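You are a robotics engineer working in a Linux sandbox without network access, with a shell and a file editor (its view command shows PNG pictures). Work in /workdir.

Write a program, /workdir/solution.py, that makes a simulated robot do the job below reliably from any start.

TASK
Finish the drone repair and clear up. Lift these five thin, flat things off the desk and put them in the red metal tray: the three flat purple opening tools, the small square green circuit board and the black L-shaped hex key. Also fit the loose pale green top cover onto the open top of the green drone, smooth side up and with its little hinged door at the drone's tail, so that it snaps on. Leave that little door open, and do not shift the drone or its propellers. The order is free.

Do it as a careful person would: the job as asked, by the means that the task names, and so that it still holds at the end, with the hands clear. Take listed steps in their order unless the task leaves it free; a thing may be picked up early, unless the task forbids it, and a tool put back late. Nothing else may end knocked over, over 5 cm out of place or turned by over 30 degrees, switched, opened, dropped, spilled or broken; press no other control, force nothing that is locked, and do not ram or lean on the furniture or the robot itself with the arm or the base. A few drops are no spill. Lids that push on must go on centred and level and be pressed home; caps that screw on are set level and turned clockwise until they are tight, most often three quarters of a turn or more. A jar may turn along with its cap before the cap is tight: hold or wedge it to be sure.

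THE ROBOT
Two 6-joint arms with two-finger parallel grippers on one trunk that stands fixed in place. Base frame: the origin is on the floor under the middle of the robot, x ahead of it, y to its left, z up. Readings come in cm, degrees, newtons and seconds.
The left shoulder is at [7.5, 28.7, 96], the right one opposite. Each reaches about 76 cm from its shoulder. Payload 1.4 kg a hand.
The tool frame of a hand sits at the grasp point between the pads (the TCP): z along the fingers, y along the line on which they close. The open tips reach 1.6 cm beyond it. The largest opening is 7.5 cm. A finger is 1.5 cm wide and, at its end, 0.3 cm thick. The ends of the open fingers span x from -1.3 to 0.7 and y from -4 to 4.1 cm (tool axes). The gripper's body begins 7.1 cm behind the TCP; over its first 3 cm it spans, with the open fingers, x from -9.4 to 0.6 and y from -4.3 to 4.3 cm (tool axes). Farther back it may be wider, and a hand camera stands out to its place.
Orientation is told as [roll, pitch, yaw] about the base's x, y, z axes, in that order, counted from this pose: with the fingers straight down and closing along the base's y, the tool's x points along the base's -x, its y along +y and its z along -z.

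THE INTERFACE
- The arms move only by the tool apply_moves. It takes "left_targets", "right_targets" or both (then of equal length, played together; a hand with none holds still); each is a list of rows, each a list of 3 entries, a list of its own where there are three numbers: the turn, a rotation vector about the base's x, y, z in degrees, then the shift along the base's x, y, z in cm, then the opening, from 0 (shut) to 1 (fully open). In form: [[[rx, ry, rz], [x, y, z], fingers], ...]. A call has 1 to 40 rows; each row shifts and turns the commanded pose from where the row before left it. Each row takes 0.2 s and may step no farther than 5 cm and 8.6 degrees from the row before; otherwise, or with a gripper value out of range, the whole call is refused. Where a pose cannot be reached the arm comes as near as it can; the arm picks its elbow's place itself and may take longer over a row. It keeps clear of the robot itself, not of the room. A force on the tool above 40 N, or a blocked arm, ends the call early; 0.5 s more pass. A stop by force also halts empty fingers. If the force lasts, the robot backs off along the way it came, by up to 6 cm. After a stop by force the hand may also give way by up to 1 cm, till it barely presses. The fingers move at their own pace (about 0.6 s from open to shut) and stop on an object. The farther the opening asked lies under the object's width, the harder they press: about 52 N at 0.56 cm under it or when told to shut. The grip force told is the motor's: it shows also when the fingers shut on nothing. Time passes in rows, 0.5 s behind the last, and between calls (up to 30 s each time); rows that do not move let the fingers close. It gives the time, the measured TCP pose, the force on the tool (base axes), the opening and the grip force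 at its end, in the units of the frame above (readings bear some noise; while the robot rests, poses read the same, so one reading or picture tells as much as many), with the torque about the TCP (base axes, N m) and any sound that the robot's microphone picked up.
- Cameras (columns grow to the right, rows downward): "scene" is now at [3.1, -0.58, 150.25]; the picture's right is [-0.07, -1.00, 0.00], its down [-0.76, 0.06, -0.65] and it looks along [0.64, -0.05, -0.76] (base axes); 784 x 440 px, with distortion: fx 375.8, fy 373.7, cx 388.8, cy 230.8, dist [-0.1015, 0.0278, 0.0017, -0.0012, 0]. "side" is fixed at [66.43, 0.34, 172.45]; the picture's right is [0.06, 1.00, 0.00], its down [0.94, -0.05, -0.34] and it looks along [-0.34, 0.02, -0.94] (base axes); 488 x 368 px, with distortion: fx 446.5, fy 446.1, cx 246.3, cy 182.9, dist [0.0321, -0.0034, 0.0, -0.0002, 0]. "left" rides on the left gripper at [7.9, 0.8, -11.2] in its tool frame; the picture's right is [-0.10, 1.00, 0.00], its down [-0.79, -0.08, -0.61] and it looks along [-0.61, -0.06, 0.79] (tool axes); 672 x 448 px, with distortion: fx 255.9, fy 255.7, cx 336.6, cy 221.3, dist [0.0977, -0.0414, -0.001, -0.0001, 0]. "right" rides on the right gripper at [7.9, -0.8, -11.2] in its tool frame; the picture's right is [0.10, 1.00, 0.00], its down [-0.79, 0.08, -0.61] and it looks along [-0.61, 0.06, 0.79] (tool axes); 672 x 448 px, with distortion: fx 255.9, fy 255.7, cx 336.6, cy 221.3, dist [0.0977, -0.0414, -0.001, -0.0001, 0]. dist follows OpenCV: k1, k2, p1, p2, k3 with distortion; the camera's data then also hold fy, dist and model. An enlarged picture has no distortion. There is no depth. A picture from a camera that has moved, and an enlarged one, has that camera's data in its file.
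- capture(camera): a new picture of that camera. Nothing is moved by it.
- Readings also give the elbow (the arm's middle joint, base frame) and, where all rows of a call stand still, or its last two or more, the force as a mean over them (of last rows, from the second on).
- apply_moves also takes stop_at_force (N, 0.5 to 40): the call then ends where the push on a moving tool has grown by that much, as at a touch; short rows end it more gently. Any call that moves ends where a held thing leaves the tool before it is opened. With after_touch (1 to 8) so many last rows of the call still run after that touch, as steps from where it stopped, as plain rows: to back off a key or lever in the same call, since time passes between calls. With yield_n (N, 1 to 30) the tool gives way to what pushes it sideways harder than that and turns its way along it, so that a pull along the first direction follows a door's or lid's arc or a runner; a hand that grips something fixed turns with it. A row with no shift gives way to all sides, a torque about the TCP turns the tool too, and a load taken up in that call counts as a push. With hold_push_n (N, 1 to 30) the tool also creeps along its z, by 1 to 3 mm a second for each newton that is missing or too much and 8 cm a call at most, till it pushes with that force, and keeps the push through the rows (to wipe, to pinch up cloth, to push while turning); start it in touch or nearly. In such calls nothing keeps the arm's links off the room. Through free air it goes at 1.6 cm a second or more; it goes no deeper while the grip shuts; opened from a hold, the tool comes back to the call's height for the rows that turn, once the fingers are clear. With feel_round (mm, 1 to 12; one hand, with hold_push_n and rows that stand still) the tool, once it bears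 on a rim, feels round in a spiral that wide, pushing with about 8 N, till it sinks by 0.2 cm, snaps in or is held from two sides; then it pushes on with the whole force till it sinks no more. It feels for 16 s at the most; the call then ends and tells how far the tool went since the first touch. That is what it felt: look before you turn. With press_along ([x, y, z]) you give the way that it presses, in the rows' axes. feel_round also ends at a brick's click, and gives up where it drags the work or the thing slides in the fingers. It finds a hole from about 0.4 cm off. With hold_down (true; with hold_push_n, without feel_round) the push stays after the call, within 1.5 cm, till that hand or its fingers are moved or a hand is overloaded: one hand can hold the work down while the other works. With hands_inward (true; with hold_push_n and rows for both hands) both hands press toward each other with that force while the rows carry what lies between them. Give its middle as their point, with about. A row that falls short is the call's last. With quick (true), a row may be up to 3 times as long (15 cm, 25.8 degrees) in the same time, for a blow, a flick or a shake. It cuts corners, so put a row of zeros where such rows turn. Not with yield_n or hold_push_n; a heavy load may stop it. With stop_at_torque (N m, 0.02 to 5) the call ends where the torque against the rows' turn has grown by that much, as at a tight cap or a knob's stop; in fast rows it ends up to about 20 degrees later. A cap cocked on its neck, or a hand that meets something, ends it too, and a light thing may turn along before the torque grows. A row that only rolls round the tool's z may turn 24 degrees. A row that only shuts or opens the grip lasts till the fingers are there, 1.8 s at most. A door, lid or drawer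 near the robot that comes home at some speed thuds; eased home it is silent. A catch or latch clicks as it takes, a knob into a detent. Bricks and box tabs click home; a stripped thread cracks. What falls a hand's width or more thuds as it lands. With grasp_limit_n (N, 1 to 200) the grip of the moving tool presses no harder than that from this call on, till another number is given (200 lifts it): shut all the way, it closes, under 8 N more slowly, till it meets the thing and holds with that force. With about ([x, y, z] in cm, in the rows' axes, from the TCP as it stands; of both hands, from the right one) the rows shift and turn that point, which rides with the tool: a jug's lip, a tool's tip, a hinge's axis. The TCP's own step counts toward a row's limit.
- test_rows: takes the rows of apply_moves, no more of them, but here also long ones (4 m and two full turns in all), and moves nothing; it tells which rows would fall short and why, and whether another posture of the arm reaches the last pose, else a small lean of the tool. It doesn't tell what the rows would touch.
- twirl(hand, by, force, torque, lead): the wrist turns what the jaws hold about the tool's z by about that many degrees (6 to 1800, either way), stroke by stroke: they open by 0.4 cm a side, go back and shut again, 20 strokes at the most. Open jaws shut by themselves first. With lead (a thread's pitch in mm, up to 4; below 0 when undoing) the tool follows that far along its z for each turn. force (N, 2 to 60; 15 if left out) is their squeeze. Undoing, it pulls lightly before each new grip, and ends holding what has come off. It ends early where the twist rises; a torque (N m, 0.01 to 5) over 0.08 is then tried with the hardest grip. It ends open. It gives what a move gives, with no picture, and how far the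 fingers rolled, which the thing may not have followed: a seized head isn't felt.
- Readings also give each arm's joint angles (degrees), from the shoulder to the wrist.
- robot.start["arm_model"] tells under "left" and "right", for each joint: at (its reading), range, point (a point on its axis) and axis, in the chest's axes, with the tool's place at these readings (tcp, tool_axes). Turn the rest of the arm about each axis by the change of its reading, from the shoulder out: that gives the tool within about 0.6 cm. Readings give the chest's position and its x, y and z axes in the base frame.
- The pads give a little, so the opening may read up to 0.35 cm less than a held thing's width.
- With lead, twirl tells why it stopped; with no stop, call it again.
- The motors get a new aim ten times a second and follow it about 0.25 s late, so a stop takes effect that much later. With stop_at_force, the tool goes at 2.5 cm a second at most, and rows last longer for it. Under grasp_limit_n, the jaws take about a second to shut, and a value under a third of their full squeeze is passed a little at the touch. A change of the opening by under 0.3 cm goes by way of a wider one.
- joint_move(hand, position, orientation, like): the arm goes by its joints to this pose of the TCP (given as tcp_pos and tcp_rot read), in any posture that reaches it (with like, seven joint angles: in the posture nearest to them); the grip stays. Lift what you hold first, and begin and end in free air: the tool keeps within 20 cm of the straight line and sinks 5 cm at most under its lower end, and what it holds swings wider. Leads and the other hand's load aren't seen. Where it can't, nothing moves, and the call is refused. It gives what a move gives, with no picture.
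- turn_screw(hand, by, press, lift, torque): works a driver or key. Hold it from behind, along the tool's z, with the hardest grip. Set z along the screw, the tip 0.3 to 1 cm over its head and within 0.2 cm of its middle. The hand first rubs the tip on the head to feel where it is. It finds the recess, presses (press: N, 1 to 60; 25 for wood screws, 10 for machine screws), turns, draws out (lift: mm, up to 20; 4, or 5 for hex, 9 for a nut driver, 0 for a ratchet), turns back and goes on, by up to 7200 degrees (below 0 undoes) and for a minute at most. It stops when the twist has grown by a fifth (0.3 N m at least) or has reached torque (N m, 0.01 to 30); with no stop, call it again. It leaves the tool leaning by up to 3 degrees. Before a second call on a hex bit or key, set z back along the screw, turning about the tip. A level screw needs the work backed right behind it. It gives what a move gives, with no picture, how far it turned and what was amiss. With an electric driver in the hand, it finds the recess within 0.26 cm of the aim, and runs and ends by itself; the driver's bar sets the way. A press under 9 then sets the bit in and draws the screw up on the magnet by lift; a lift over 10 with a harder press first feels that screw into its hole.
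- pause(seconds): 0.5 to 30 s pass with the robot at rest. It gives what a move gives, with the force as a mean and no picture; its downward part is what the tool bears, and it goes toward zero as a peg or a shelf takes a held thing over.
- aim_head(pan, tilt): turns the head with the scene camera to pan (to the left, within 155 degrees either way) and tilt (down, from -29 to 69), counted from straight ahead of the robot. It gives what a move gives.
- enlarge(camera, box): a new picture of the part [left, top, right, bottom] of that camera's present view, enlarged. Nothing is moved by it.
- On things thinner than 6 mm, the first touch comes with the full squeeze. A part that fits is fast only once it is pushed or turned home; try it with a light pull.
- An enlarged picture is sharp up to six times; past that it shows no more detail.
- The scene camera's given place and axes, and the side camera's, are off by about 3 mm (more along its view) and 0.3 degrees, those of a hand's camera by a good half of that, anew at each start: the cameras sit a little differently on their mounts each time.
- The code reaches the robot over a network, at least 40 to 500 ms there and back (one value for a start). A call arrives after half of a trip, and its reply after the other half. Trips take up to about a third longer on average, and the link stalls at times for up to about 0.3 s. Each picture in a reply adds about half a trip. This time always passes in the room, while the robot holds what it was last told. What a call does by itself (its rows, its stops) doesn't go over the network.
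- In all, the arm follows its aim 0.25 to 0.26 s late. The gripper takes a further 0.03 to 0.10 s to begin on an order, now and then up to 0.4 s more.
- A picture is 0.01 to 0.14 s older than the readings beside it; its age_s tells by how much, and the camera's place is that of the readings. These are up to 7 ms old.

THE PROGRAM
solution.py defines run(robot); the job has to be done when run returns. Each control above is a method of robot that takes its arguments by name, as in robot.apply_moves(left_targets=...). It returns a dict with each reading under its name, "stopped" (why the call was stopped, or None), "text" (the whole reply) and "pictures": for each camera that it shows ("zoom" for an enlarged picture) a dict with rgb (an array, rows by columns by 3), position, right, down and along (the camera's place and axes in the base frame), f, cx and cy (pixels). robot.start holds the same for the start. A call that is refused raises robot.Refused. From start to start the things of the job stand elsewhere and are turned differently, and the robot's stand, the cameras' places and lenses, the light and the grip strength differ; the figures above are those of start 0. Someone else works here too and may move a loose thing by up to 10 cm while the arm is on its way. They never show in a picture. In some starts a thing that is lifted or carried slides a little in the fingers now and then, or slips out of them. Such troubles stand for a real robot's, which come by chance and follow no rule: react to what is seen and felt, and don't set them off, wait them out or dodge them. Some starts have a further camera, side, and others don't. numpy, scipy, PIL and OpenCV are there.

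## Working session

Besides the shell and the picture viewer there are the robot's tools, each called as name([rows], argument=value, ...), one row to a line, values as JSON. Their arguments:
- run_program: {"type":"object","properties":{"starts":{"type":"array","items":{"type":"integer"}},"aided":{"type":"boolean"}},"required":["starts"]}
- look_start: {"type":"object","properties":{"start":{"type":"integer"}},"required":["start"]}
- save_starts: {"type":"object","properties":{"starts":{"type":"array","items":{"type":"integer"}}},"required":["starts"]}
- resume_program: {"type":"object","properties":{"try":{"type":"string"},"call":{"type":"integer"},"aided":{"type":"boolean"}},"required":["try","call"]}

Start 0 reads:
t: 0.0
left_tcp_pos: [25.6, 9.17, 99.89]
left_tcp_rot: [-0.5, 0.0, -0.2]
left_force: [-0.2, -0.4, 0.5]
left_ft_torque: [0.0, 0.02, 0.01]
left_grip_width: 7.5
left_grasp_force: 0.1
left_joint angles: [40.7, 9.8, 0.0, 89.6, 80.3, 89.6, 40.6]
left_elbow: [10.71, 25.72, 121.96]
right_tcp_pos: [29.89, -15.05, 100.62]
right_tcp_rot: [0.2, -0.7, 0.2]
right_force: [0.5, -0.1, 0.0]
right_ft_torque: [0.01, 0.02, 0.01]
right_grip_width: 7.51
right_grasp_force: 0.2
right_joint angles: [27.9, 10.2, 0.0, 87.4, 81.8, 90.1, 27.8]
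right_elbow: [12.2, -26.58, 121.8]
chest position: [-0.0, 0.0, 96.01]
chest axes: [[1.0, 0.0, 0.0], [0.0, 1.0, 0.0], [0.0, 0.0, 1.0]]
head pan, tilt: [-4.3, 49.7]
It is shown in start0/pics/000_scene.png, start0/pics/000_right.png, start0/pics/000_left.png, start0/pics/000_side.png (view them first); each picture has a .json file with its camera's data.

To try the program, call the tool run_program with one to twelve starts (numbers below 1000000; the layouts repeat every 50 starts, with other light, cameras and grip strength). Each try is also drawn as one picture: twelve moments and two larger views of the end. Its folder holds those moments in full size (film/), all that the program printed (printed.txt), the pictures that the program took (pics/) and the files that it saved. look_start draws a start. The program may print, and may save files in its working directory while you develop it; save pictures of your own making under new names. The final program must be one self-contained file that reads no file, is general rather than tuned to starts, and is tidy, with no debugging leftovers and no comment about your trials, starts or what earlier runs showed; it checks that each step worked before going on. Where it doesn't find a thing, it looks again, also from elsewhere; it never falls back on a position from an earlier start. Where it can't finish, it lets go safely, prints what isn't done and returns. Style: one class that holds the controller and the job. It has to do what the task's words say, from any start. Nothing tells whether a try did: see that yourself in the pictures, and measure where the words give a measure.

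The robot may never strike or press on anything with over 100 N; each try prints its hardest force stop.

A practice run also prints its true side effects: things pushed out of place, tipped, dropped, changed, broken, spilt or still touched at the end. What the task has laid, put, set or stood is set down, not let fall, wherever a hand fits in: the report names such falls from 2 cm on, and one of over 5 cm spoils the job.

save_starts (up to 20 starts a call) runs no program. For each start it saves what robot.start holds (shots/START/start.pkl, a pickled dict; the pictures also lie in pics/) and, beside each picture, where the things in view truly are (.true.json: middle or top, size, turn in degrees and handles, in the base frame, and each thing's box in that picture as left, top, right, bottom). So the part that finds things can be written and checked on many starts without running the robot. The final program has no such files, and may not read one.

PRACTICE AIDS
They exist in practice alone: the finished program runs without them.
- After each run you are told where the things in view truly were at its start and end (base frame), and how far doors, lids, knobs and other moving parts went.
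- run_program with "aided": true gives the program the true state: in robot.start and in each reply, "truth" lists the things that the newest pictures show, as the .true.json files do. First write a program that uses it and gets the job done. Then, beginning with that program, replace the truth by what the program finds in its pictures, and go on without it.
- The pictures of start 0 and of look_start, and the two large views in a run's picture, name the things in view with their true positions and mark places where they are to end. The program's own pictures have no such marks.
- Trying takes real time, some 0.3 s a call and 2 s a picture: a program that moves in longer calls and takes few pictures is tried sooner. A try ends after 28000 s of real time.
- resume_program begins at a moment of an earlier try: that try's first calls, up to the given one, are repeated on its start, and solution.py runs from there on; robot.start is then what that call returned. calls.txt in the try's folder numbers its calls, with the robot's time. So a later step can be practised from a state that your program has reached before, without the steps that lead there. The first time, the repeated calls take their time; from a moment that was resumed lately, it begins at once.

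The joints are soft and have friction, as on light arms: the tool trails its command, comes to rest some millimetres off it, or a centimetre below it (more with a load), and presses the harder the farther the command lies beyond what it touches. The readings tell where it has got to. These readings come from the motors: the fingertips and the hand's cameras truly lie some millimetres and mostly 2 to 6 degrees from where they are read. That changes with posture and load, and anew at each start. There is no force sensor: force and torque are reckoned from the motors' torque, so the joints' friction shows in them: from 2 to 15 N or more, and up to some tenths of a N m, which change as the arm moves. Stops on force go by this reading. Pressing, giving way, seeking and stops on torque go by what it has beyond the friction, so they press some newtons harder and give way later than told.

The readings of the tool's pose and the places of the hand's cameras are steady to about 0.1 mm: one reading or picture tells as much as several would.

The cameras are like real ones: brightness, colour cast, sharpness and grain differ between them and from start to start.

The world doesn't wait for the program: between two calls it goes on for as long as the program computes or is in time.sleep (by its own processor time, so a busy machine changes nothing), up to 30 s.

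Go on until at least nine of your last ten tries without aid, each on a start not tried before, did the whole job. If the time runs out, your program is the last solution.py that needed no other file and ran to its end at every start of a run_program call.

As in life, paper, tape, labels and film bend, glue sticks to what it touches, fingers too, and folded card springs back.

```bash
cd /workdir; ls -laR . | head -50; cat start0/pics/*.json | head -200; nproc; free -g; python3 -c "import numpy, scipy, cv2, PIL; print(numpy.__version__, scipy.__version__, cv2.__version__, PIL.__version__)"; pip list 2>/dev/null
```

```text
.:
total 16
drwxr-xr-x  4 agent agent 4096 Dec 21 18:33 .
drwxr-xr-x 22 root  root  4096 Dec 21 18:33 ..
drwxr-xr-x  2 agent agent 4096 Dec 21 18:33 pics
drwxr-xr-x  3 agent agent 4096 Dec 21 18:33 start0

./pics:
total 8
drwxr-xr-x 2 agent agent 4096 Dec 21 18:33 .
drwxr-xr-x 4 agent agent 4096 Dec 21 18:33 ..

./start0:
total 12
drwxr-xr-x 3 agent agent 4096 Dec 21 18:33 .
drwxr-xr-x 4 agent agent 4096 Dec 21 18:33 ..
drwxr-xr-x 2 agent agent 4096 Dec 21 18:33 pics

./start0/pics:
total 1512
drwxr-xr-x 2 agent agent   4096 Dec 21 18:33 .
drwxr-xr-x 3 agent agent   4096 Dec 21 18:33 ..
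-rw-r--r-- 1 agent agent    275 Jan  1  1970 000_left.json
-rw-r--r-- 1 agent agent 393452 Jan  1  1970 000_left.png
-rw-r--r-- 1 agent agent    276 Jan  1  1970 000_right.json
-rw-r--r-- 1 agent agent 368767 Jan  1  1970 000_right.png
-rw-r--r-- 1 agent agent    273 Jan  1  1970 000_scene.json
-rw-r--r-- 1 agent agent 472906 Jan  1  1970 000_scene.png
-rw-r--r-- 1 agent agent    270 Jan  1  1970 000_side.json
-rw-r--r-- 1 agent agent 278142 Jan  1  1970 000_side.png
{"position": [17.72, 10.09, 111.09], "right": [0.0993, 0.995, -0.0108], "down": [0.7875, -0.072, 0.6122], "along": [0.6084, -0.0694, -0.7906], "f": 255.9, "cx": 336.6, "cy": 221.3, "fy": 255.7, "dist": [0.0977, -0.0414, -0.001, -0.0001, 0], "model": "radial", "age_s": 0.043}{"position": [21.91, -15.91, 111.82], "right": [-0.1019, 0.9948, 0.0011], "down": [0.7798, 0.0792, 0.6211], "along": [0.6178, 0.0641, -0.7838], "f": 255.9, "cx": 336.6, "cy": 221.3, "fy": 255.7, "dist": [0.0977, -0.0414, -0.001, -0.0001, 0], "model": "radial", "age_s": 0.047}{"position": [3.1, -0.58, 150.25], "right": [-0.0749, -0.9972, 0.0], "down": [-0.761, 0.0572, -0.6462], "along": [0.6444, -0.0484, -0.7632], "f": 375.8, "cx": 388.8, "cy": 230.8, "fy": 373.7, "dist": [-0.1015, 0.0278, 0.0017, -0.0012, 0], "model": "radial", "age_s": 0.023}{"position": [66.43, 0.34, 172.45], "right": [0.0573, 0.9984, 0.0], "down": [0.9389, -0.0539, -0.3401], "along": [-0.3395, 0.0195, -0.9404], "f": 446.5, "cx": 246.3, "cy": 182.9, "fy": 446.1, "dist": [0.0321, -0.0034, 0.0, -0.0002, 0], "model": "radial", "age_s": 0.032}2
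               total        used        free      shared  buff/cache   available
Mem:               3           0           3           0           0           3
Swap:              0           0           0
2.3.5 1.16.1 4.12.0 12.3.0
```

View /workdir/start0/pics/000_scene.png

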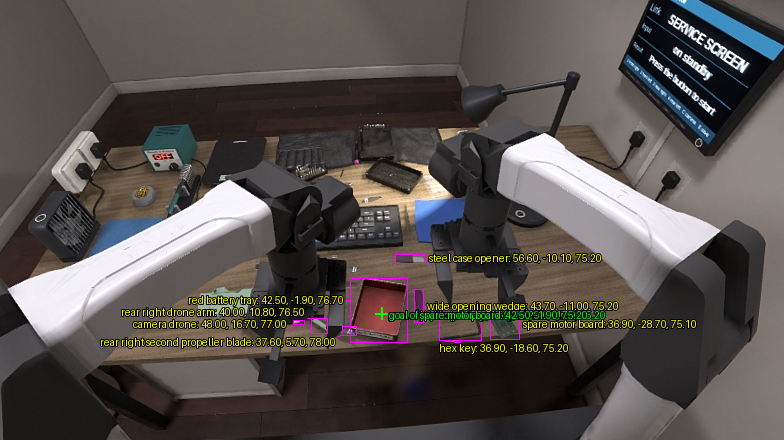

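View /workdir/start0/pics/000_right.png

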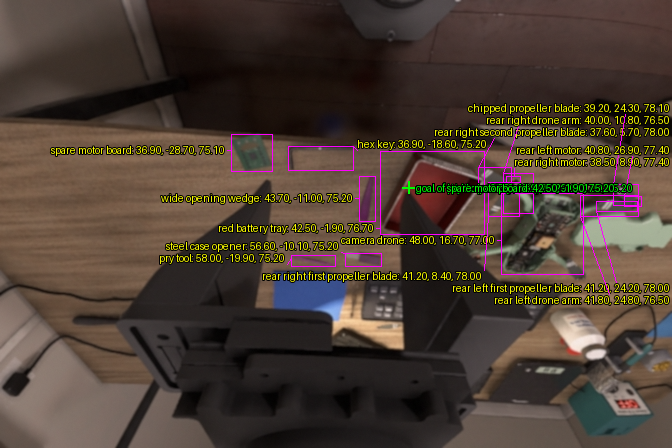

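View /workdir/start0/pics/000_left.png

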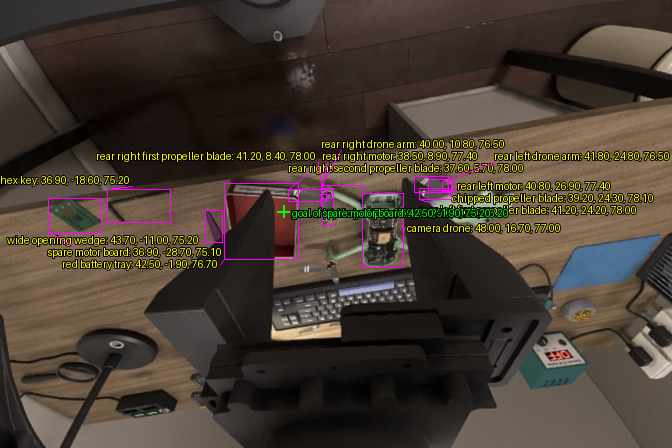

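View /workdir/start0/pics/000_side.png

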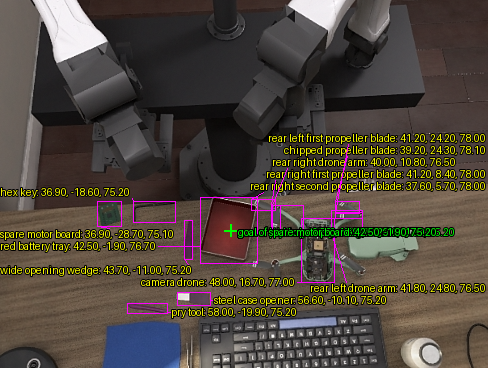

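save_starts(starts=[0,1,2,3,4,5,6,7,8,9,10,11,12,13,14,15,16,17,18,19])

```text
shots/0: start.pkl, pics/000_scene.true.json, pics/000_right.true.json, pics/000_left.true.json, pics/000_side.true.json
shots/1: start.pkl, pics/000_scene.true.json, pics/000_right.true.json, pics/000_left.true.json, pics/000_side.true.json
shots/2: start.pkl, pics/000_scene.true.json, pics/000_right.true.json, pics/000_left.true.json, pics/000_side.true.json
shots/3: start.pkl, pics/000_scene.true.json, pics/000_right.true.json, pics/000_left.true.json, pics/000_side.true.json
shots/4: start.pkl, pics/000_scene.true.json, pics/000_right.true.json, pics/000_left.true.json, pics/000_side.true.json
shots/5: start.pkl, pics/000_scene.true.json, pics/000_right.true.json, pics/000_left.true.json, pics/000_side.true.json
shots/6: start.pkl, pics/000_scene.true.json, pics/000_right.true.json, pics/000_left.true.json, pics/000_side.true.json
shots/7: start.pkl, pics/000_scene.true.json, pics/000_right.true.json, pics/000_left.true.json, pics/000_side.true.json
shots/8: start.pkl, pics/000_scene.true.json, pics/000_right.true.json, pics/000_left.true.json, pics/000_side.true.json
shots/9: start.pkl, pics/000_scene.true.json, pics/000_right.true.json, pics/000_left.true.json, pics/000_side.true.json
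shots/10: start.pkl, pics/000_scene.true.json, pics/000_right.true.json, pics/000_left.true.json, pics/000_side.true.json
shots/11: start.pkl, pics/000_scene.true.json, pics/000_right.true.json, pics/000_left.true.json, pics/000_side.true.json
shots/12: start.pkl, pics/000_scene.true.json, pics/000_right.true.json, pics/000_left.true.json, pics/000_side.true.json
shots/13: start.pkl, pics/000_scene.true.json, pics/000_right.true.json, pics/000_left.true.json, pics/000_side.true.json
shots/14: start.pkl, pics/000_scene.true.json, pics/000_right.true.json, pics/000_left.true.json, pics/000_side.true.json
shots/15: start.pkl, pics/000_scene.true.json, pics/000_right.true.json, pics/000_left.true.json, pics/000_side.true.json
shots/16: start.pkl, pics/000_scene.true.json, pics/000_right.true.json, pics/000_left.true.json, pics/000_side.true.json
shots/17: start.pkl, pics/000_scene.true.json, pics/000_right.true.json, pics/000_left.true.json, pics/000_side.true.json
shots/18: start.pkl, pics/000_scene.true.json, pics/000_right.true.json, pics/000_left.true.json, pics/000_side.true.json
shots/19: start.pkl, pics/000_scene.true.json, pics/000_right.true.json, pics/000_left.true.json, pics/000_side.true.json
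```

```bash
cd /workdir; ls -R shots/0; python3 -c "
import pickle, json
s=pickle.load(open('shots/0/start.pkl','rb'))
for k,v in s.items():
    if k=='pictures':
        for c,p in v.items(): print(c,{a:(b if a!='rgb' else b.shape) for a,b in p.items()})
    else: print(k,':',v)
"; cat shots/0/pics/000_side.true.json
```

```text
shots/0:
pics
start.pkl

shots/0/pics:
000_left.json
000_left.png
000_left.true.json
000_right.json
000_right.png
000_right.true.json
000_scene.json
000_scene.png
000_scene.true.json
000_side.json
000_side.png
000_side.true.json
stopped : None
text : t: 0.0
left_tcp_pos: [25.6, 9.17, 99.89]
left_tcp_rot: [-0.5, 0.0, -0.2]
left_force: [-0.2, -0.4, 0.5]
left_ft_torque: [0.0, 0.02, 0.01]
left_grip_width: 7.5
left_grasp_force: 0.1
left_joint angles: [40.7, 9.8, 0.0, 89.6, 80.3, 89.6, 40.6]
left_elbow: [10.71, 25.72, 121.96]
right_tcp_pos: [29.89, -15.05, 100.62]
right_tcp_rot: [0.2, -0.7, 0.2]
right_force: [0.5, -0.1, 0.0]
right_ft_torque: [0.01, 0.02, 0.01]
right_grip_width: 7.51
right_grasp_force: 0.2
right_joint angles: [27.9, 10.2, 0.0, 87.4, 81.8, 90.1, 27.8]
right_elbow: [12.2, -26.58, 121.8]
chest position: [-0.0, 0.0, 96.01]
chest axes: [[1.0, 0.0, 0.0], [0.0, 1.0, 0.0], [0.0, 0.0, 1.0]]
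head pan, tilt: [-4.3, 49.7]
t : 0.0
left_tcp_pos : [25.6, 9.17, 99.89]
left_tcp_rot : [-0.5, 0.0, -0.2]
left_force : [-0.2, -0.4, 0.5]
left_ft_torque : [0.0, 0.02, 0.01]
left_grip_width : 7.5
left_grasp_force : 0.1
left_joint angles : [40.7, 9.8, 0.0, 89.6, 80.3, 89.6, 40.6]
left_elbow : [10.71, 25.72, 121.96]
right_tcp_pos : [29.89, -15.05, 100.62]
right_tcp_rot : [0.2, -0.7, 0.2]
right_force : [0.5, -0.1, 0.0]
right_ft_torque : [0.01, 0.02, 0.01]
right_grip_width : 7.51
right_grasp_force : 0.2
right_joint angles : [27.9, 10.2, 0.0, 87.4, 81.8, 90.1, 27.8]
right_elbow : [12.2, -26.58, 121.8]
chest position : [-0.0, 0.0, 96.01]
chest axes : [[1.0, 0.0, 0.0], [0.0, 1.0, 0.0], [0.0, 0.0, 1.0]]
head pan, tilt : [-4.3, 49.7]
scene {'position': array([  3.1 ,  -0.58, 150.25]), 'right': array([-0.0749, -0.9972,  0.    ]), 'down': array([-0.761 ,  0.0572, -0.6462]), 'along': array([ 0.6444, -0.0484, -0.7632]), 'f': 375.8, 'cx': 388.8, 'cy': 230.8, 'fy': 373.7, 'dist': array([-0.1015,  0.0278,  0.0017, -0.0012,  0.    ]), 'model': 'radial', 'age_s': 0.023, 'rgb': (440, 784, 3)}
right {'position': array([ 21.91, -15.91, 111.82]), 'right': array([-0.1019,  0.9948,  0.0011]), 'down': array([0.7798, 0.0792, 0.6211]), 'along': array([ 0.6178,  0.0641, -0.7838]), 'f': 255.9, 'cx': 336.6, 'cy': 221.3, 'fy': 255.7, 'dist': array([ 0.0977, -0.0414, -0.001 , -0.0001,  0.    ]), 'model': 'radial', 'age_s': 0.047, 'rgb': (448, 672, 3)}
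left {'position': array([ 17.72,  10.09, 111.09]), 'right': array([ 0.0993,  0.995 , -0.0108]), 'down': array([ 0.7875, -0.072 ,  0.6122]), 'along': array([ 0.6084, -0.0694, -0.7906]), 'f': 255.9, 'cx': 336.6, 'cy': 221.3, 'fy': 255.7, 'dist': array([ 0.0977, -0.0414, -0.001 , -0.0001,  0.    ]), 'model': 'radial', 'age_s': 0.043, 'rgb': (448, 672, 3)}
side {'position': array([ 66.43,   0.34, 172.45]), 'right': array([0.0573, 0.9984, 0.    ]), 'down': array([ 0.9389, -0.0539, -0.3401]), 'along': array([-0.3395,  0.0195, -0.9404]), 'f': 446.5, 'cx': 246.3, 'cy': 182.9, 'fy': 446.1, 'dist': array([ 0.0321, -0.0034,  0.    , -0.0002,  0.    ]), 'model': 'radial', 'age_s': 0.032, 'rgb': (368, 488, 3)}
arm_model : {'left': {'at': [40.74, 9.79, 0.0, 89.61, 80.28, 89.56, 40.56], 'range': [[-148.0, 173.0], [-88.0, 118.0], [0.0, 0.0], [2.0, 175.0], [-88.0, 88.0], [2.0, 178.0], [-118.0, 118.0]], 'point': [[6.0, 30.0, -4.09], [7.51, 28.69, 0.0], [7.51, 28.69, 0.0], [10.92, 25.76, 26.02], [29.97, 9.35, 27.93], [33.0, 6.75, 20.56], [30.0, 9.29, 17.0]], 'axis': [[0.0, 0.0, -1.0], [0.6526, 0.7577, 0.0], [0.0, 0.0, 0.0], [0.6526, 0.7577, 0.0], [0.6526, 0.7577, 0.0], [0.7577, -0.6526, 0.0056], [0.0008, 0.0095, 1.0]], 'slides': [False, False, False, False, False, False, False], 'tcp': [25.59, 9.18, 3.91], 'tool_axes': [[-1.0, 0.0031, 0.0008], [0.0031, 1.0, -0.0095], [-0.0008, -0.0095, -1.0]]}, 'right': {'at': [27.93, 10.16, 0.0, 87.4, 81.76, 90.13, 27.76], 'range': [[-148.0, 173.0], [-88.0, 118.0], [0.0, 0.0], [2.0, 175.0], [-88.0, 88.0], [2.0, 178.0], [-118.0, 118.0]], 'point': [[6.0, -30.0, -4.09], [7.77, -29.06, 0.0], [7.77, -29.06, 0.0], [11.88, -26.88, 25.99], [34.04, -15.13, 28.71], [37.6, -13.24, 21.35], [34.15, -15.08, 17.78]], 'axis': [[0.0, 0.0, 1.0], [-0.4685, 0.8835, 0.0], [0.0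, 0.0, 0.0], [-0.4685, 0.8835, 0.0], [-0.4685, 0.8835, 0.0], [-0.8834, -0.4684, -0.0117], [0.0114, 0.0035, -0.9999]], 'slides': [False, False, False, False, False, False, False], 'tcp': [29.9, -15.05, 4.63], 'tool_axes': [[-0.9999, -0.0031, -0.0114], [-0.0031, 1.0, 0.0035], [0.0114, 0.0035, -0.9999]]}}
{"time_s": 0.0, "things": [{"name": "hex key", "centre": [36.9, -18.6, 75.2], "size": [9.5, 3.6, 0.5], "yaw": -87.0, "tilt": 0, "foot_top_z": [75.0, 75.5], "handles": [[35.3, -17.7, 75.2]], "box": [133, 201, 175, 222]}, {"name": "red battery tray", "top": [42.5, -1.9, 75.2], "size": [9.4, 11.8], "yaw": -105.0}, {"name": "wide opening wedge", "centre": [43.7, -11.0, 75.2], "size": [1.8, 8.6, 0.4], "yaw": 90.0, "tilt": 0, "foot_top_z": [75.0, 75.4], "box": [184, 220, 192, 259]}, {"name": "pry tool", "centre": [58.0, -19.9, 75.2], "size": [1.6, 8.8, 0.5], "yaw": 162.0, "tilt": 0, "foot_top_z": [75.0, 75.5], "box": [127, 303, 167, 313]}, {"name": "steel case opener", "centre": [56.6, -10.1, 75.2], "size": [2.3, 7.2, 0.4], "yaw": -7.0, "tilt": 0, "foot_top_z": [75.0, 75.3], "box": [177, 292, 210, 305]}, {"name": "spare motor board", "centre": [36.9, -28.7, 75.1], "size": [4.4, 4.8, 0.3], "yaw": -75.0, "tilt": 0, "foot_top_z": [75.0, 75.3], "box": [97, 201, 121, 226]}, {"name": "camera drone", "centre": [48.0, 16.7, 77.0], "size": [7.1, 14.0, 4.0], "yaw": -100.0, "tilt": 0, "foot_top_z": [75.0, 79.0], "box": [301, 218, 334, 282]}, {"name": "rear right second propeller blade", "centre": [37.6, 5.7, 78.0], "moves": "turns", "axis": [0.0, 0.0, 1.0], "pivot": [38.8, 8.2, 78.1], "now": -3.7, "shut_open": [0.0, 360.0], "box": [251, 199, 275, 210]}, {"name": "rear right motor", "centre": [38.5, 8.9, 77.4], "moves": "turns", "axis": [0.0, 0.0, 1.0], "pivot": [38.5, 8.9, 77.7], "now": -0.1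, "shut_open": [0.0, 360.0]}, {"name": "rear right first propeller blade", "centre": [41.2, 8.4, 78.0], "moves": "turns", "axis": [0.0, 0.0, 1.0], "pivot": [38.5, 9.1, 78.1], "now": 0.0, "shut_open": [0.0, 360.0], "box": [271, 205, 280, 231]}, {"name": "rear right drone arm", "centre": [40.0, 10.8, 76.5], "handles": [[39.2, 10.0, 76.5]], "moves": "turns", "axis": [0.0, 0.0, 1.0], "pivot": [43.3, 14.6, 76.4], "now": 0.0, "shut_open": [0.0, 100.0], "box": [272, 205, 303, 231]}, {"name": "chipped propeller blade", "centre": [39.2, 24.3, 78.1], "moves": "turns", "axis": [0.0, 0.0, 1.0], "pivot": [40.6, 26.6, 78.1], "now": -0.0, "shut_open": [0.0, 360.0], "box": [335, 201, 359, 213]}, {"name": "rear left first propeller blade", "centre": [41.2, 24.2, 78.0], "moves": "turns", "axis": [0.0, 0.0, 1.0], "pivot": [41.4, 27.1, 78.1], "now": 0.0, "shut_open": [0.0, 360.0], "box": [335, 212, 362, 218]}, {"name": "red battery tray", "centre": [42.5, -1.9, 76.7], "size": [10.0, 12.4, 3.4], "yaw": -105.0, "tilt": 0, "foot_top_z": [75.0, 78.4], "box": [200, 197, 257, 263]}, {"name": "rear left motor", "centre": [40.8, 26.9, 77.4], "moves": "turns", "axis": [0.0, 0.0, 1.0], "pivot": [40.8, 26.9, 77.7], "now": 0.0, "shut_open": [0.0, 360.0]}, {"name": "rear left drone arm", "centre": [41.8, 24.8, 76.5], "handles": [[41.4, 25.9, 76.5]], "moves": "turns", "axis": [0.0, 0.0, -1.0], "pivot": [43.8, 20.4, 76.4], "now": 0.0, "shut_open": [0.0, 100.0], "box": [331, 210, 362, 232]}]}
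```

```bash
cd /workdir; cat > lst.py <<'E'
import pickle, json, glob, sys
for s in map(int, sys.argv[1:]):
    st=pickle.load(open(f'shots/{s}/start.pkl','rb'))
    d={}
    for f in glob.glob(f'shots/{s}/pics/*.true.json'):
        for t in json.load(open(f))['things']:
            if 'centre' in t: d[t['name']]=t
    print('== start',s,list(st['pictures']),st['left_tcp_pos'],st['right_tcp_pos'],st['head pan, tilt'], st['chest position'])
    for n,t in sorted(d.items()):
        if 'moves' in t and 'door' not in n: continue
        print('   ',n,t['centre'],t.get('size'),t.get('yaw'),t.get('tilt'),t.get('foot_top_z'), t.get('handles',''), t.get('now',''))
E
python3 lst.py $(seq 0 19)
```

```text
== start 0 ['scene', 'right', 'left', 'side'] [25.6, 9.17, 99.89] [29.89, -15.05, 100.62] [-4.3, 49.7] [-0.0, 0.0, 96.01]
    camera drone [48.0, 16.7, 77.0] [7.1, 14.0, 4.0] -100.0 0 [75.0, 79.0]  
    hex key [36.9, -18.6, 75.2] [9.5, 3.6, 0.5] -87.0 0 [75.0, 75.5] [[35.3, -17.7, 75.2]] 
    pry tool [58.0, -19.9, 75.2] [1.6, 8.8, 0.5] 162.0 0 [75.0, 75.5]  
    red battery tray [42.5, -1.9, 76.7] [10.0, 12.4, 3.4] -105.0 0 [75.0, 78.4]  
    spare motor board [36.9, -28.7, 75.1] [4.4, 4.8, 0.3] -75.0 0 [75.0, 75.3]  
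    steel case opener [56.6, -10.1, 75.2] [2.3, 7.2, 0.4] -7.0 0 [75.0, 75.3]  
    wide opening wedge [43.7, -11.0, 75.2] [1.8, 8.6, 0.4] 90.0 0 [75.0, 75.4]  
== start 1 ['scene', 'right', 'left', 'side'] [26.48, 6.78, 97.6] [29.1, -16.17, 97.52] [9.7, 57.9] [0.02, 0.0, 96.0]
    camera drone [44.0, 14.2, 77.1] [7.1, 14.0, 4.0] 75.0 1 [75.0, 79.1]  
    hex key [32.8, -14.0, 75.2] [9.5, 3.6, 0.5] -81.0 0 [75.0, 75.5] [[31.2, -13.3, 75.2]] 
    pry tool [50.7, -6.4, 75.2] [1.6, 8.8, 0.5] 92.0 0 [75.0, 75.5]  
    red battery tray [41.5, 2.1, 76.7] [10.0, 12.4, 3.4] 90.0 0 [75.0, 78.4]  
    spare motor board [43.9, -26.3, 75.1] [4.4, 4.8, 0.3] -38.0 0 [75.0, 75.3]  
    steel case opener [50.8, -18.3, 75.2] [2.3, 7.2, 0.4] 100.0 0 [75.0, 75.3]  
    wide opening wedge [38.7, -6.0, 75.2] [1.8, 8.6, 0.4] 90.0 0 [75.0, 75.4]  
== start 2 ['scene', 'right', 'left', 'side'] [26.24, 7.21, 97.61] [33.23, -21.48, 97.52] [-1.2, 54.5] [0.0, -0.0, 96.0]
    camera drone [41.5, 13.5, 77.0] [7.1, 14.0, 4.0] -96.0 0 [75.0, 79.0]  
    hex key [41.0, -18.2, 75.2] [9.5, 3.6, 0.5] 153.0 0 [75.0, 75.5] [[42.5, -17.3, 75.2]] 
    pry tool [54.6, -27.9, 75.2] [1.6, 8.8, 0.5] 162.0 0 [75.0, 75.5]  
    spare motor board [48.0, -41.0, 75.1] [4.4, 4.8, 0.3] -29.0 0 [75.0, 75.3]  
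    steel case opener [51.1, -15.6, 75.2] [2.3, 7.2, 0.4] -112.0 0 [75.0, 75.3]  
    wide opening wedge [47.6, -10.4, 75.2] [1.8, 8.6, 0.4] 95.0 0 [75.0, 75.4]  
== start 3 ['scene', 'right', 'left', 'side'] [26.56, 6.76, 97.57] [33.05, -21.65, 97.53] [17.0, 68.8] [-0.0, 0.03, 95.98]
    camera drone [42.0, 10.8, 77.1] [7.1, 14.0, 4.0] -106.0 1 [75.0, 79.1]  
    hex key [35.1, -22.3, 75.2] [9.5, 3.6, 0.5] 62.0 0 [75.0, 75.5] [[36.0, -23.9, 75.2]] 
    pry tool [45.9, -13.9, 75.2] [1.6, 8.8, 0.5] -85.0 0 [75.0, 75.5]  
    spare motor board [45.6, -31.7, 75.1] [4.4, 4.8, 0.3] -141.0 0 [75.0, 75.3]  
    steel case opener [48.7, -24.5, 75.2] [2.3, 7.2, 0.4] -115.0 0 [75.0, 75.3]  
    wide opening wedge [38.7, -11.0, 75.2] [1.8, 8.6, 0.4] 90.0 0 [75.0, 75.4]  
== start 4 ['scene', 'right', 'left', 'side'] [31.3, 11.78, 97.55] [36.41, -22.27, 97.54] [14.4, 62.6] [0.02, -0.0, 96.0]
    camera drone [46.5, 14.0, 77.0] [7.1, 14.0, 4.0] -82.0 0 [75.0, 79.0]  
    hex key [41.4, -18.3, 75.2] [9.5, 3.6, 0.5] -85.0 0 [75.0, 75.5] [[39.8, -17.5, 75.2]] 
    pry tool [60.2, -15.3, 75.2] [1.6, 8.8, 0.5] -173.0 0 [75.0, 75.5]  
    spare motor board [62.2, -26.8, 75.1] [4.4, 4.8, 0.3] -162.0 0 [75.0, 75.3]  
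    steel case opener [57.1, -25.3, 75.2] [2.3, 7.2, 0.4] 167.0 0 [75.0, 75.3]  
    wide opening wedge [52.4, -17.3, 75.2] [1.8, 8.6, 0.4] 93.0 0 [75.0, 75.4]  
== start 5 ['scene', 'right', 'left', 'side'] [26.52, 5.9, 97.6] [29.61, -15.56, 102.51] [-10.9, 66.0] [-0.01, -0.01, 96.0]
    camera drone [44.1, 14.6, 77.0] [7.1, 14.0, 4.0] -11.0 0 [75.0, 79.0]  
    hex key [39.6, -20.1, 75.2] [9.5, 3.6, 0.5] 5.0 0 [75.0, 75.5] [[38.8, -21.7, 75.2]] 
    pry tool [50.5, -23.7, 75.2] [1.6, 8.8, 0.5] -137.0 0 [75.0, 75.5]  
    spare motor board [56.6, -32.3, 75.1] [4.4, 4.8, 0.3] -74.0 0 [75.0, 75.3]  
    steel case opener [56.2, -15.6, 75.2] [2.3, 7.2, 0.4] -165.0 0 [75.0, 75.3]  
    wide opening wedge [44.6, -13.1, 75.2] [1.8, 8.6, 0.4] 83.0 0 [75.0, 75.4]  
== start 6 ['scene', 'right', 'left', 'side'] [30.01, 14.91, 97.53] [29.96, -14.76, 97.54] [22.9, 57.9] [0.0, -0.0, 96.01]
    camera drone [52.3, 18.7, 77.0] [7.1, 14.0, 4.0] 145.0 0 [75.0, 79.0]  
    hex key [44.2, -21.0, 75.2] [9.5, 3.6, 0.5] -107.0 0 [75.0, 75.5] [[43.0, -19.6, 75.2]] 
    pry tool [56.9, -19.0, 75.2] [1.6, 8.8, 0.5] 83.0 0 [75.0, 75.5]  
    spare motor board [51.4, -11.4, 75.1] [4.4, 4.8, 0.3] -157.0 0 [75.0, 75.3]  
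    steel case opener [61.7, -7.3, 75.2] [2.3, 7.2, 0.4] 0.0 0 [75.0, 75.3]  
    wide opening wedge [44.8, -9.9, 75.2] [1.8, 8.6, 0.4] -2.0 0 [75.0, 75.4]  
== start 7 ['scene', 'right', 'left', 'side'] [26.94, 3.64, 97.52] [33.28, -21.44, 97.55] [-8.7, 60.1] [-0.01, -0.0, 95.98]
    camera drone [42.8, 13.1, 77.0] [7.1, 14.0, 4.0] 107.0 0 [75.0, 79.0]  
    hex key [39.0, -21.7, 75.2] [9.5, 3.6, 0.5] 87.0 0 [75.0, 75.5] [[40.5, -22.7, 75.2]] 
    pry tool [54.1, -25.5, 75.2] [1.6, 8.8, 0.5] -10.0 0 [75.0, 75.5]  
    spare motor board [48.5, -39.0, 75.1] [4.4, 4.8, 0.3] 131.0 0 [75.0, 75.3]  
    steel case opener [46.3, -17.0, 75.2] [2.3, 7.2, 0.4] -173.0 0 [75.0, 75.3]  
    wide opening wedge [54.5, -14.5, 75.2] [1.8, 8.6, 0.4] -56.0 0 [75.0, 75.4]  
== start 8 ['scene', 'right', 'left', 'side'] [27.24, 2.29, 97.61] [29.52, -26.07, 97.49] [-9.7, 56.4] [0.01, -0.0, 96.0]
    camera drone [44.7, 9.9, 77.0] [7.1, 14.0, 4.0] 162.0 0 [75.0, 79.0]  
    hex key [38.6, -29.5, 75.2] [9.5, 3.6, 0.5] -158.0 0 [75.0, 75.5] [[38.9, -27.7, 75.2]] 
    pry tool [39.9, -9.2, 75.2] [1.6, 8.8, 0.5] -2.0 0 [75.0, 75.5]  
    spare motor board [43.1, -44.9, 75.1] [4.4, 4.8, 0.3] 11.0 0 [75.0, 75.3]  
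    steel case opener [43.8, -36.1, 75.2] [2.3, 7.2, 0.4] 61.0 0 [75.0, 75.3]  
    wide opening wedge [54.5, -24.1, 75.2] [1.8, 8.6, 0.4] 155.0 0 [75.0, 75.4]  
== start 9 ['scene', 'right', 'left', 'side'] [26.73, 5.73, 97.62] [23.49, -49.1, 97.49] [-11.2, 53.9] [0.0, -0.0, 96.01]
    camera drone [50.1, 15.1, 77.0] [7.1, 14.0, 4.0] -166.0 0 [75.0, 79.0]  
    hex key [48.1, -25.0, 75.2] [9.5, 3.6, 0.5] -176.0 0 [75.0, 75.5] [[48.9, -23.4, 75.2]] 
    pry tool [43.5, -16.9, 75.2] [1.6, 8.8, 0.5] -91.0 0 [75.0, 75.5]  
    spare motor board [47.3, -38.4, 75.1] [4.4, 4.8, 0.3] -80.0 0 [75.0, 75.3]  
    steel case opener [58.0, -21.2, 75.2] [2.3, 7.2, 0.4] -62.0 0 [75.0, 75.3]  
    wide opening wedge [56.7, -11.6, 75.2] [1.8, 8.6, 0.4] 68.0 0 [75.0, 75.4]  
== start 10 ['scene', 'right', 'left', 'side'] [30.29, 13.89, 97.64] [24.86, -11.14, 102.15] [-2.7, 68.0] [0.02, 0.0, 95.99]
    camera drone [44.4, 19.5, 77.0] [7.1, 14.0, 4.0] 8.0 0 [75.0, 79.0]  
    hex key [31.7, -8.8, 75.2] [9.5, 3.6, 0.5] 85.0 0 [75.0, 75.5] [[33.1, -9.9, 75.2]] 
    pry tool [41.0, -10.6, 75.2] [1.6, 8.8, 0.5] 98.0 0 [75.0, 75.5]  
    spare motor board [35.5, -24.7, 75.1] [4.4, 4.8, 0.3] -38.0 0 [75.0, 75.3]  
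    steel case opener [49.1, -17.2, 75.2] [2.3, 7.2, 0.4] -85.0 0 [75.0, 75.3]  
    wide opening wedge [38.7, -6.0, 75.2] [1.8, 8.6, 0.4] 90.0 0 [75.0, 75.4]  
== start 11 ['scene', 'right', 'left', 'side'] [26.72, 6.0, 97.57] [21.74, -50.7, 97.6] [-16.8, 65.5] [0.0, -0.01, 96.0]
    camera drone [47.7, 8.3, 77.0] [7.1, 14.0, 4.0] -101.0 0 [75.0, 79.0]  
    hex key [46.6, -29.1, 75.2] [9.5, 3.6, 0.5] -172.0 0 [75.0, 75.5] [[47.3, -27.5, 75.2]] 
    pry tool [60.7, -20.9, 75.2] [1.6, 8.8, 0.5] -71.0 0 [75.0, 75.5]  
    spare motor board [50.7, -33.9, 75.1] [4.4, 4.8, 0.3] 91.0 0 [75.0, 75.3]  
    steel case opener [60.9, -27.6, 75.2] [2.3, 7.2, 0.4] 154.0 0 [75.0, 75.3]  
    wide opening wedge [51.9, -17.3, 75.2] [1.8, 8.6, 0.4] 86.0 0 [75.0, 75.4]  
== start 12 ['scene', 'right', 'left', 'side'] [31.04, 11.97, 97.61] [33.22, -21.17, 97.55] [-13.5, 66.4] [-0.0, 0.01, 96.01]
    camera drone [40.1, 19.2, 77.0] [7.1, 14.0, 4.0] -97.0 0 [75.0, 79.0]  
    hex key [42.1, -15.6, 75.2] [9.5, 3.6, 0.5] -9.0 0 [75.0, 75.5] [[40.9, -17.0, 75.2]] 
    pry tool [57.4, -14.1, 75.2] [1.6, 8.8, 0.5] 171.0 0 [75.0, 75.5]  
    spare motor board [53.9, -32.4, 75.1] [4.4, 4.8, 0.3] 160.0 0 [75.0, 75.3]  
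    steel case opener [53.9, -18.1, 75.2] [2.3, 7.2, 0.4] 13.0 0 [75.0, 75.3]  
    wide opening wedge [43.7, -6.0, 75.2] [1.8, 8.6, 0.4] 90.0 0 [75.0, 75.4]  
== start 13 ['scene', 'right', 'left', 'side'] [27.13, 3.73, 97.61] [33.31, -21.27, 97.53] [-7.3, 68.6] [-0.01, -0.01, 96.02]
    camera drone [37.6, 14.9, 77.0] [7.1, 14.0, 4.0] 170.0 0 [75.0, 79.0]  
    hex key [38.3, -25.9, 75.2] [9.5, 3.6, 0.5] -165.0 0 [75.0, 75.5] [[38.8, -24.2, 75.2]] 
    pry tool [33.1, -16.7, 75.2] [1.6, 8.8, 0.5] -175.0 0 [75.0, 75.5]  
    spare motor board [40.9, -37.1, 75.1] [4.4, 4.8, 0.3] 121.0 0 [75.0, 75.3]  
    steel case opener [49.9, -26.3, 75.2] [2.3, 7.2, 0.4] 119.0 0 [75.0, 75.3]  
    wide opening wedge [41.5, -17.1, 75.2] [1.8, 8.6, 0.4] -99.0 0 [75.0, 75.4]  
== start 14 ['scene', 'right', 'left', 'side'] [26.93, 4.69, 97.62] [31.35, -23.81, 97.54] [5.3, 53.1] [-0.02, 0.0, 95.99]
    camera drone [42.8, 9.5, 77.0] [7.1, 14.0, 4.0] 132.0 0 [75.0, 79.0]  
    hex key [38.7, -32.1, 75.2] [9.5, 3.6, 0.5] -13.0 0 [75.0, 75.5] [[37.4, -33.4, 75.2]] 
    pry tool [50.2, -16.9, 75.2] [1.6, 8.8, 0.5] 74.0 0 [75.0, 75.5]  
    spare motor board [52.7, -34.5, 75.1] [4.4, 4.8, 0.3] -130.0 0 [75.0, 75.3]  
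    steel case opener [54.6, -27.5, 75.2] [2.3, 7.2, 0.4] -110.0 0 [75.0, 75.3]  
    wide opening wedge [38.2, -11.3, 75.2] [1.8, 8.6, 0.4] -1.0 0 [75.0, 75.4]  
== start 15 ['scene', 'right', 'left', 'side'] [26.52, 6.76, 97.56] [33.13, -21.54, 97.52] [12.4, 60.6] [0.0, 0.01, 96.02]
    camera drone [44.5, 13.2, 77.0] [7.1, 14.0, 4.0] 154.0 0 [75.0, 79.0]  
    hex key [40.3, -19.3, 75.2] [9.5, 3.6, 0.5] 17.0 0 [75.0, 75.5] [[39.8, -21.0, 75.2]] 
    pry tool [51.1, -18.7, 75.2] [1.6, 8.8, 0.5] 138.0 0 [75.0, 75.5]  
    red battery tray [42.2, -2.2, 76.7] [10.0, 12.4, 3.4] 97.0 0 [75.0, 78.4]  
    spare motor board [41.5, -30.7, 75.1] [4.4, 4.8, 0.3] -76.0 0 [75.0, 75.3]  
    steel case opener [52.1, -25.2, 75.2] [2.3, 7.2, 0.4] 62.0 0 [75.0, 75.3]  
    wide opening wedge [49.2, -12.0, 75.2] [1.8, 8.6, 0.4] -92.0 0 [75.0, 75.4]  
== start 16 ['scene', 'right', 'left', 'side'] [26.53, 5.86, 97.63] [32.23, -22.89, 97.49] [13.5, 68.8] [-0.01, 0.0, 95.99]
    camera drone [40.3, 12.0, 77.0] [7.1, 14.0, 4.0] -152.0 0 [75.0, 79.0]  
    hex key [34.0, -18.0, 75.2] [9.5, 3.6, 0.5] 90.0 0 [75.0, 75.5] [[35.5, -18.9, 75.2]] 
    pry tool [48.6, -14.0, 75.2] [1.6, 8.8, 0.5] -28.0 0 [75.0, 75.5]  
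    spare motor board [40.5, -35.2, 75.1] [4.4, 4.8, 0.3] -78.0 0 [75.0, 75.3]  
    steel case opener [49.7, -22.6, 75.2] [2.3, 7.2, 0.4] -49.0 0 [75.0, 75.3]  
    wide opening wedge [42.4, -16.8, 75.2] [1.8, 8.6, 0.4] 178.0 0 [75.0, 75.4]  
== start 17 ['scene', 'right', 'left', 'side'] [26.95, 4.86, 97.6] [34.32, -30.1, 97.54] [10.6, 61.8] [-0.01, -0.01, 96.01]
    camera drone [39.2, 9.5, 77.0] [7.1, 14.0, 4.0] -176.0 0 [75.0, 79.0]  
    hex key [39.0, -23.0, 75.2] [9.5, 3.6, 0.5] 90.0 0 [75.0, 75.5] [[40.5, -24.0, 75.2]] 
    pry tool [55.4, -16.9, 75.2] [1.6, 8.8, 0.5] -94.0 0 [75.0, 75.5]  
    spare motor board [49.5, -32.7, 75.1] [4.4, 4.8, 0.3] -149.0 0 [75.0, 75.3]  
    steel case opener [41.0, -34.3, 75.2] [2.3, 7.2, 0.4] 173.0 0 [75.0, 75.3]  
    wide opening wedge [43.7, -16.0, 75.2] [1.8, 8.6, 0.4] 90.0 0 [75.0, 75.4]  
== start 18 ['scene', 'right', 'left', 'side'] [25.74, 8.7, 101.03] [34.35, -19.7, 97.53] [-9.3, 60.7] [-0.0, 0.0, 95.99]
    camera drone [43.3, 14.3, 77.0] [7.1, 14.0, 4.0] 2.0 0 [75.0, 79.0]  
    hex key [40.1, -18.3, 75.2] [9.5, 3.6, 0.5] -88.0 0 [75.0, 75.5] [[38.6, -17.4, 75.2]] 
    pry tool [57.7, -19.8, 75.2] [1.6, 8.8, 0.5] 6.0 0 [75.0, 75.5]  
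    spare motor board [52.4, -26.5, 75.1] [4.4, 4.8, 0.3] 102.0 0 [75.0, 75.3]  
    steel case opener [43.7, -28.3, 75.2] [2.3, 7.2, 0.4] -73.0 0 [75.0, 75.3]  
    wide opening wedge [47.1, -16.5, 75.2] [1.8, 8.6, 0.4] -47.0 0 [75.0, 75.4]  
== start 19 ['scene', 'right', 'left', 'side'] [27.37, 1.11, 97.68] [30.92, -24.21, 97.52] [-8.8, 58.3] [0.01, -0.02, 96.0]
    camera drone [45.5, 11.5, 77.0] [7.1, 14.0, 4.0] -94.0 0 [75.0, 79.0]  
    hex key [35.9, -27.7, 75.2] [9.5, 3.6, 0.5] -4.0 0 [75.0, 75.5] [[34.9, -29.1, 75.2]] 
    pry tool [45.8, -19.2, 75.2] [1.6, 8.8, 0.5] 13.0 0 [75.0, 75.5]  
    red battery tray [44.5, -3.8, 76.7] [10.0, 12.4, 3.4] 13.0 0 [75.0, 78.4]  
    spare motor board [48.4, -27.2, 75.1] [4.4, 4.8, 0.3] -90.0 0 [75.0, 75.3]  
    steel case opener [32.6, -35.5, 75.2] [2.3, 7.2, 0.4] 38.0 0 [75.0, 75.3]  
    wide opening wedge [36.7, -17.2, 75.2] [1.8, 8.6, 0.4] 132.0 0 [75.0, 75.4]  
```

```bash
cd /workdir; mkdir -p tmp; cat > mont.py <<'E'
import pickle, numpy as np, cv2, sys
ims=[]
for s in range(0,12):
    st=pickle.load(open(f'shots/{s}/start.pkl','rb'))
    im=st['pictures']['side']['rgb'].copy()
    cv2.putText(im,str(s),(5,20),0,0.7,(255,255,0),2)
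    ims.append(im)
rows=[np.hstack(ims[i:i+4]) for i in range(0,12,4)]
cv2.imwrite('tmp/side.png',np.vstack(rows)[...,::-1])
E
python3 mont.py
```

```text
(no output)
```

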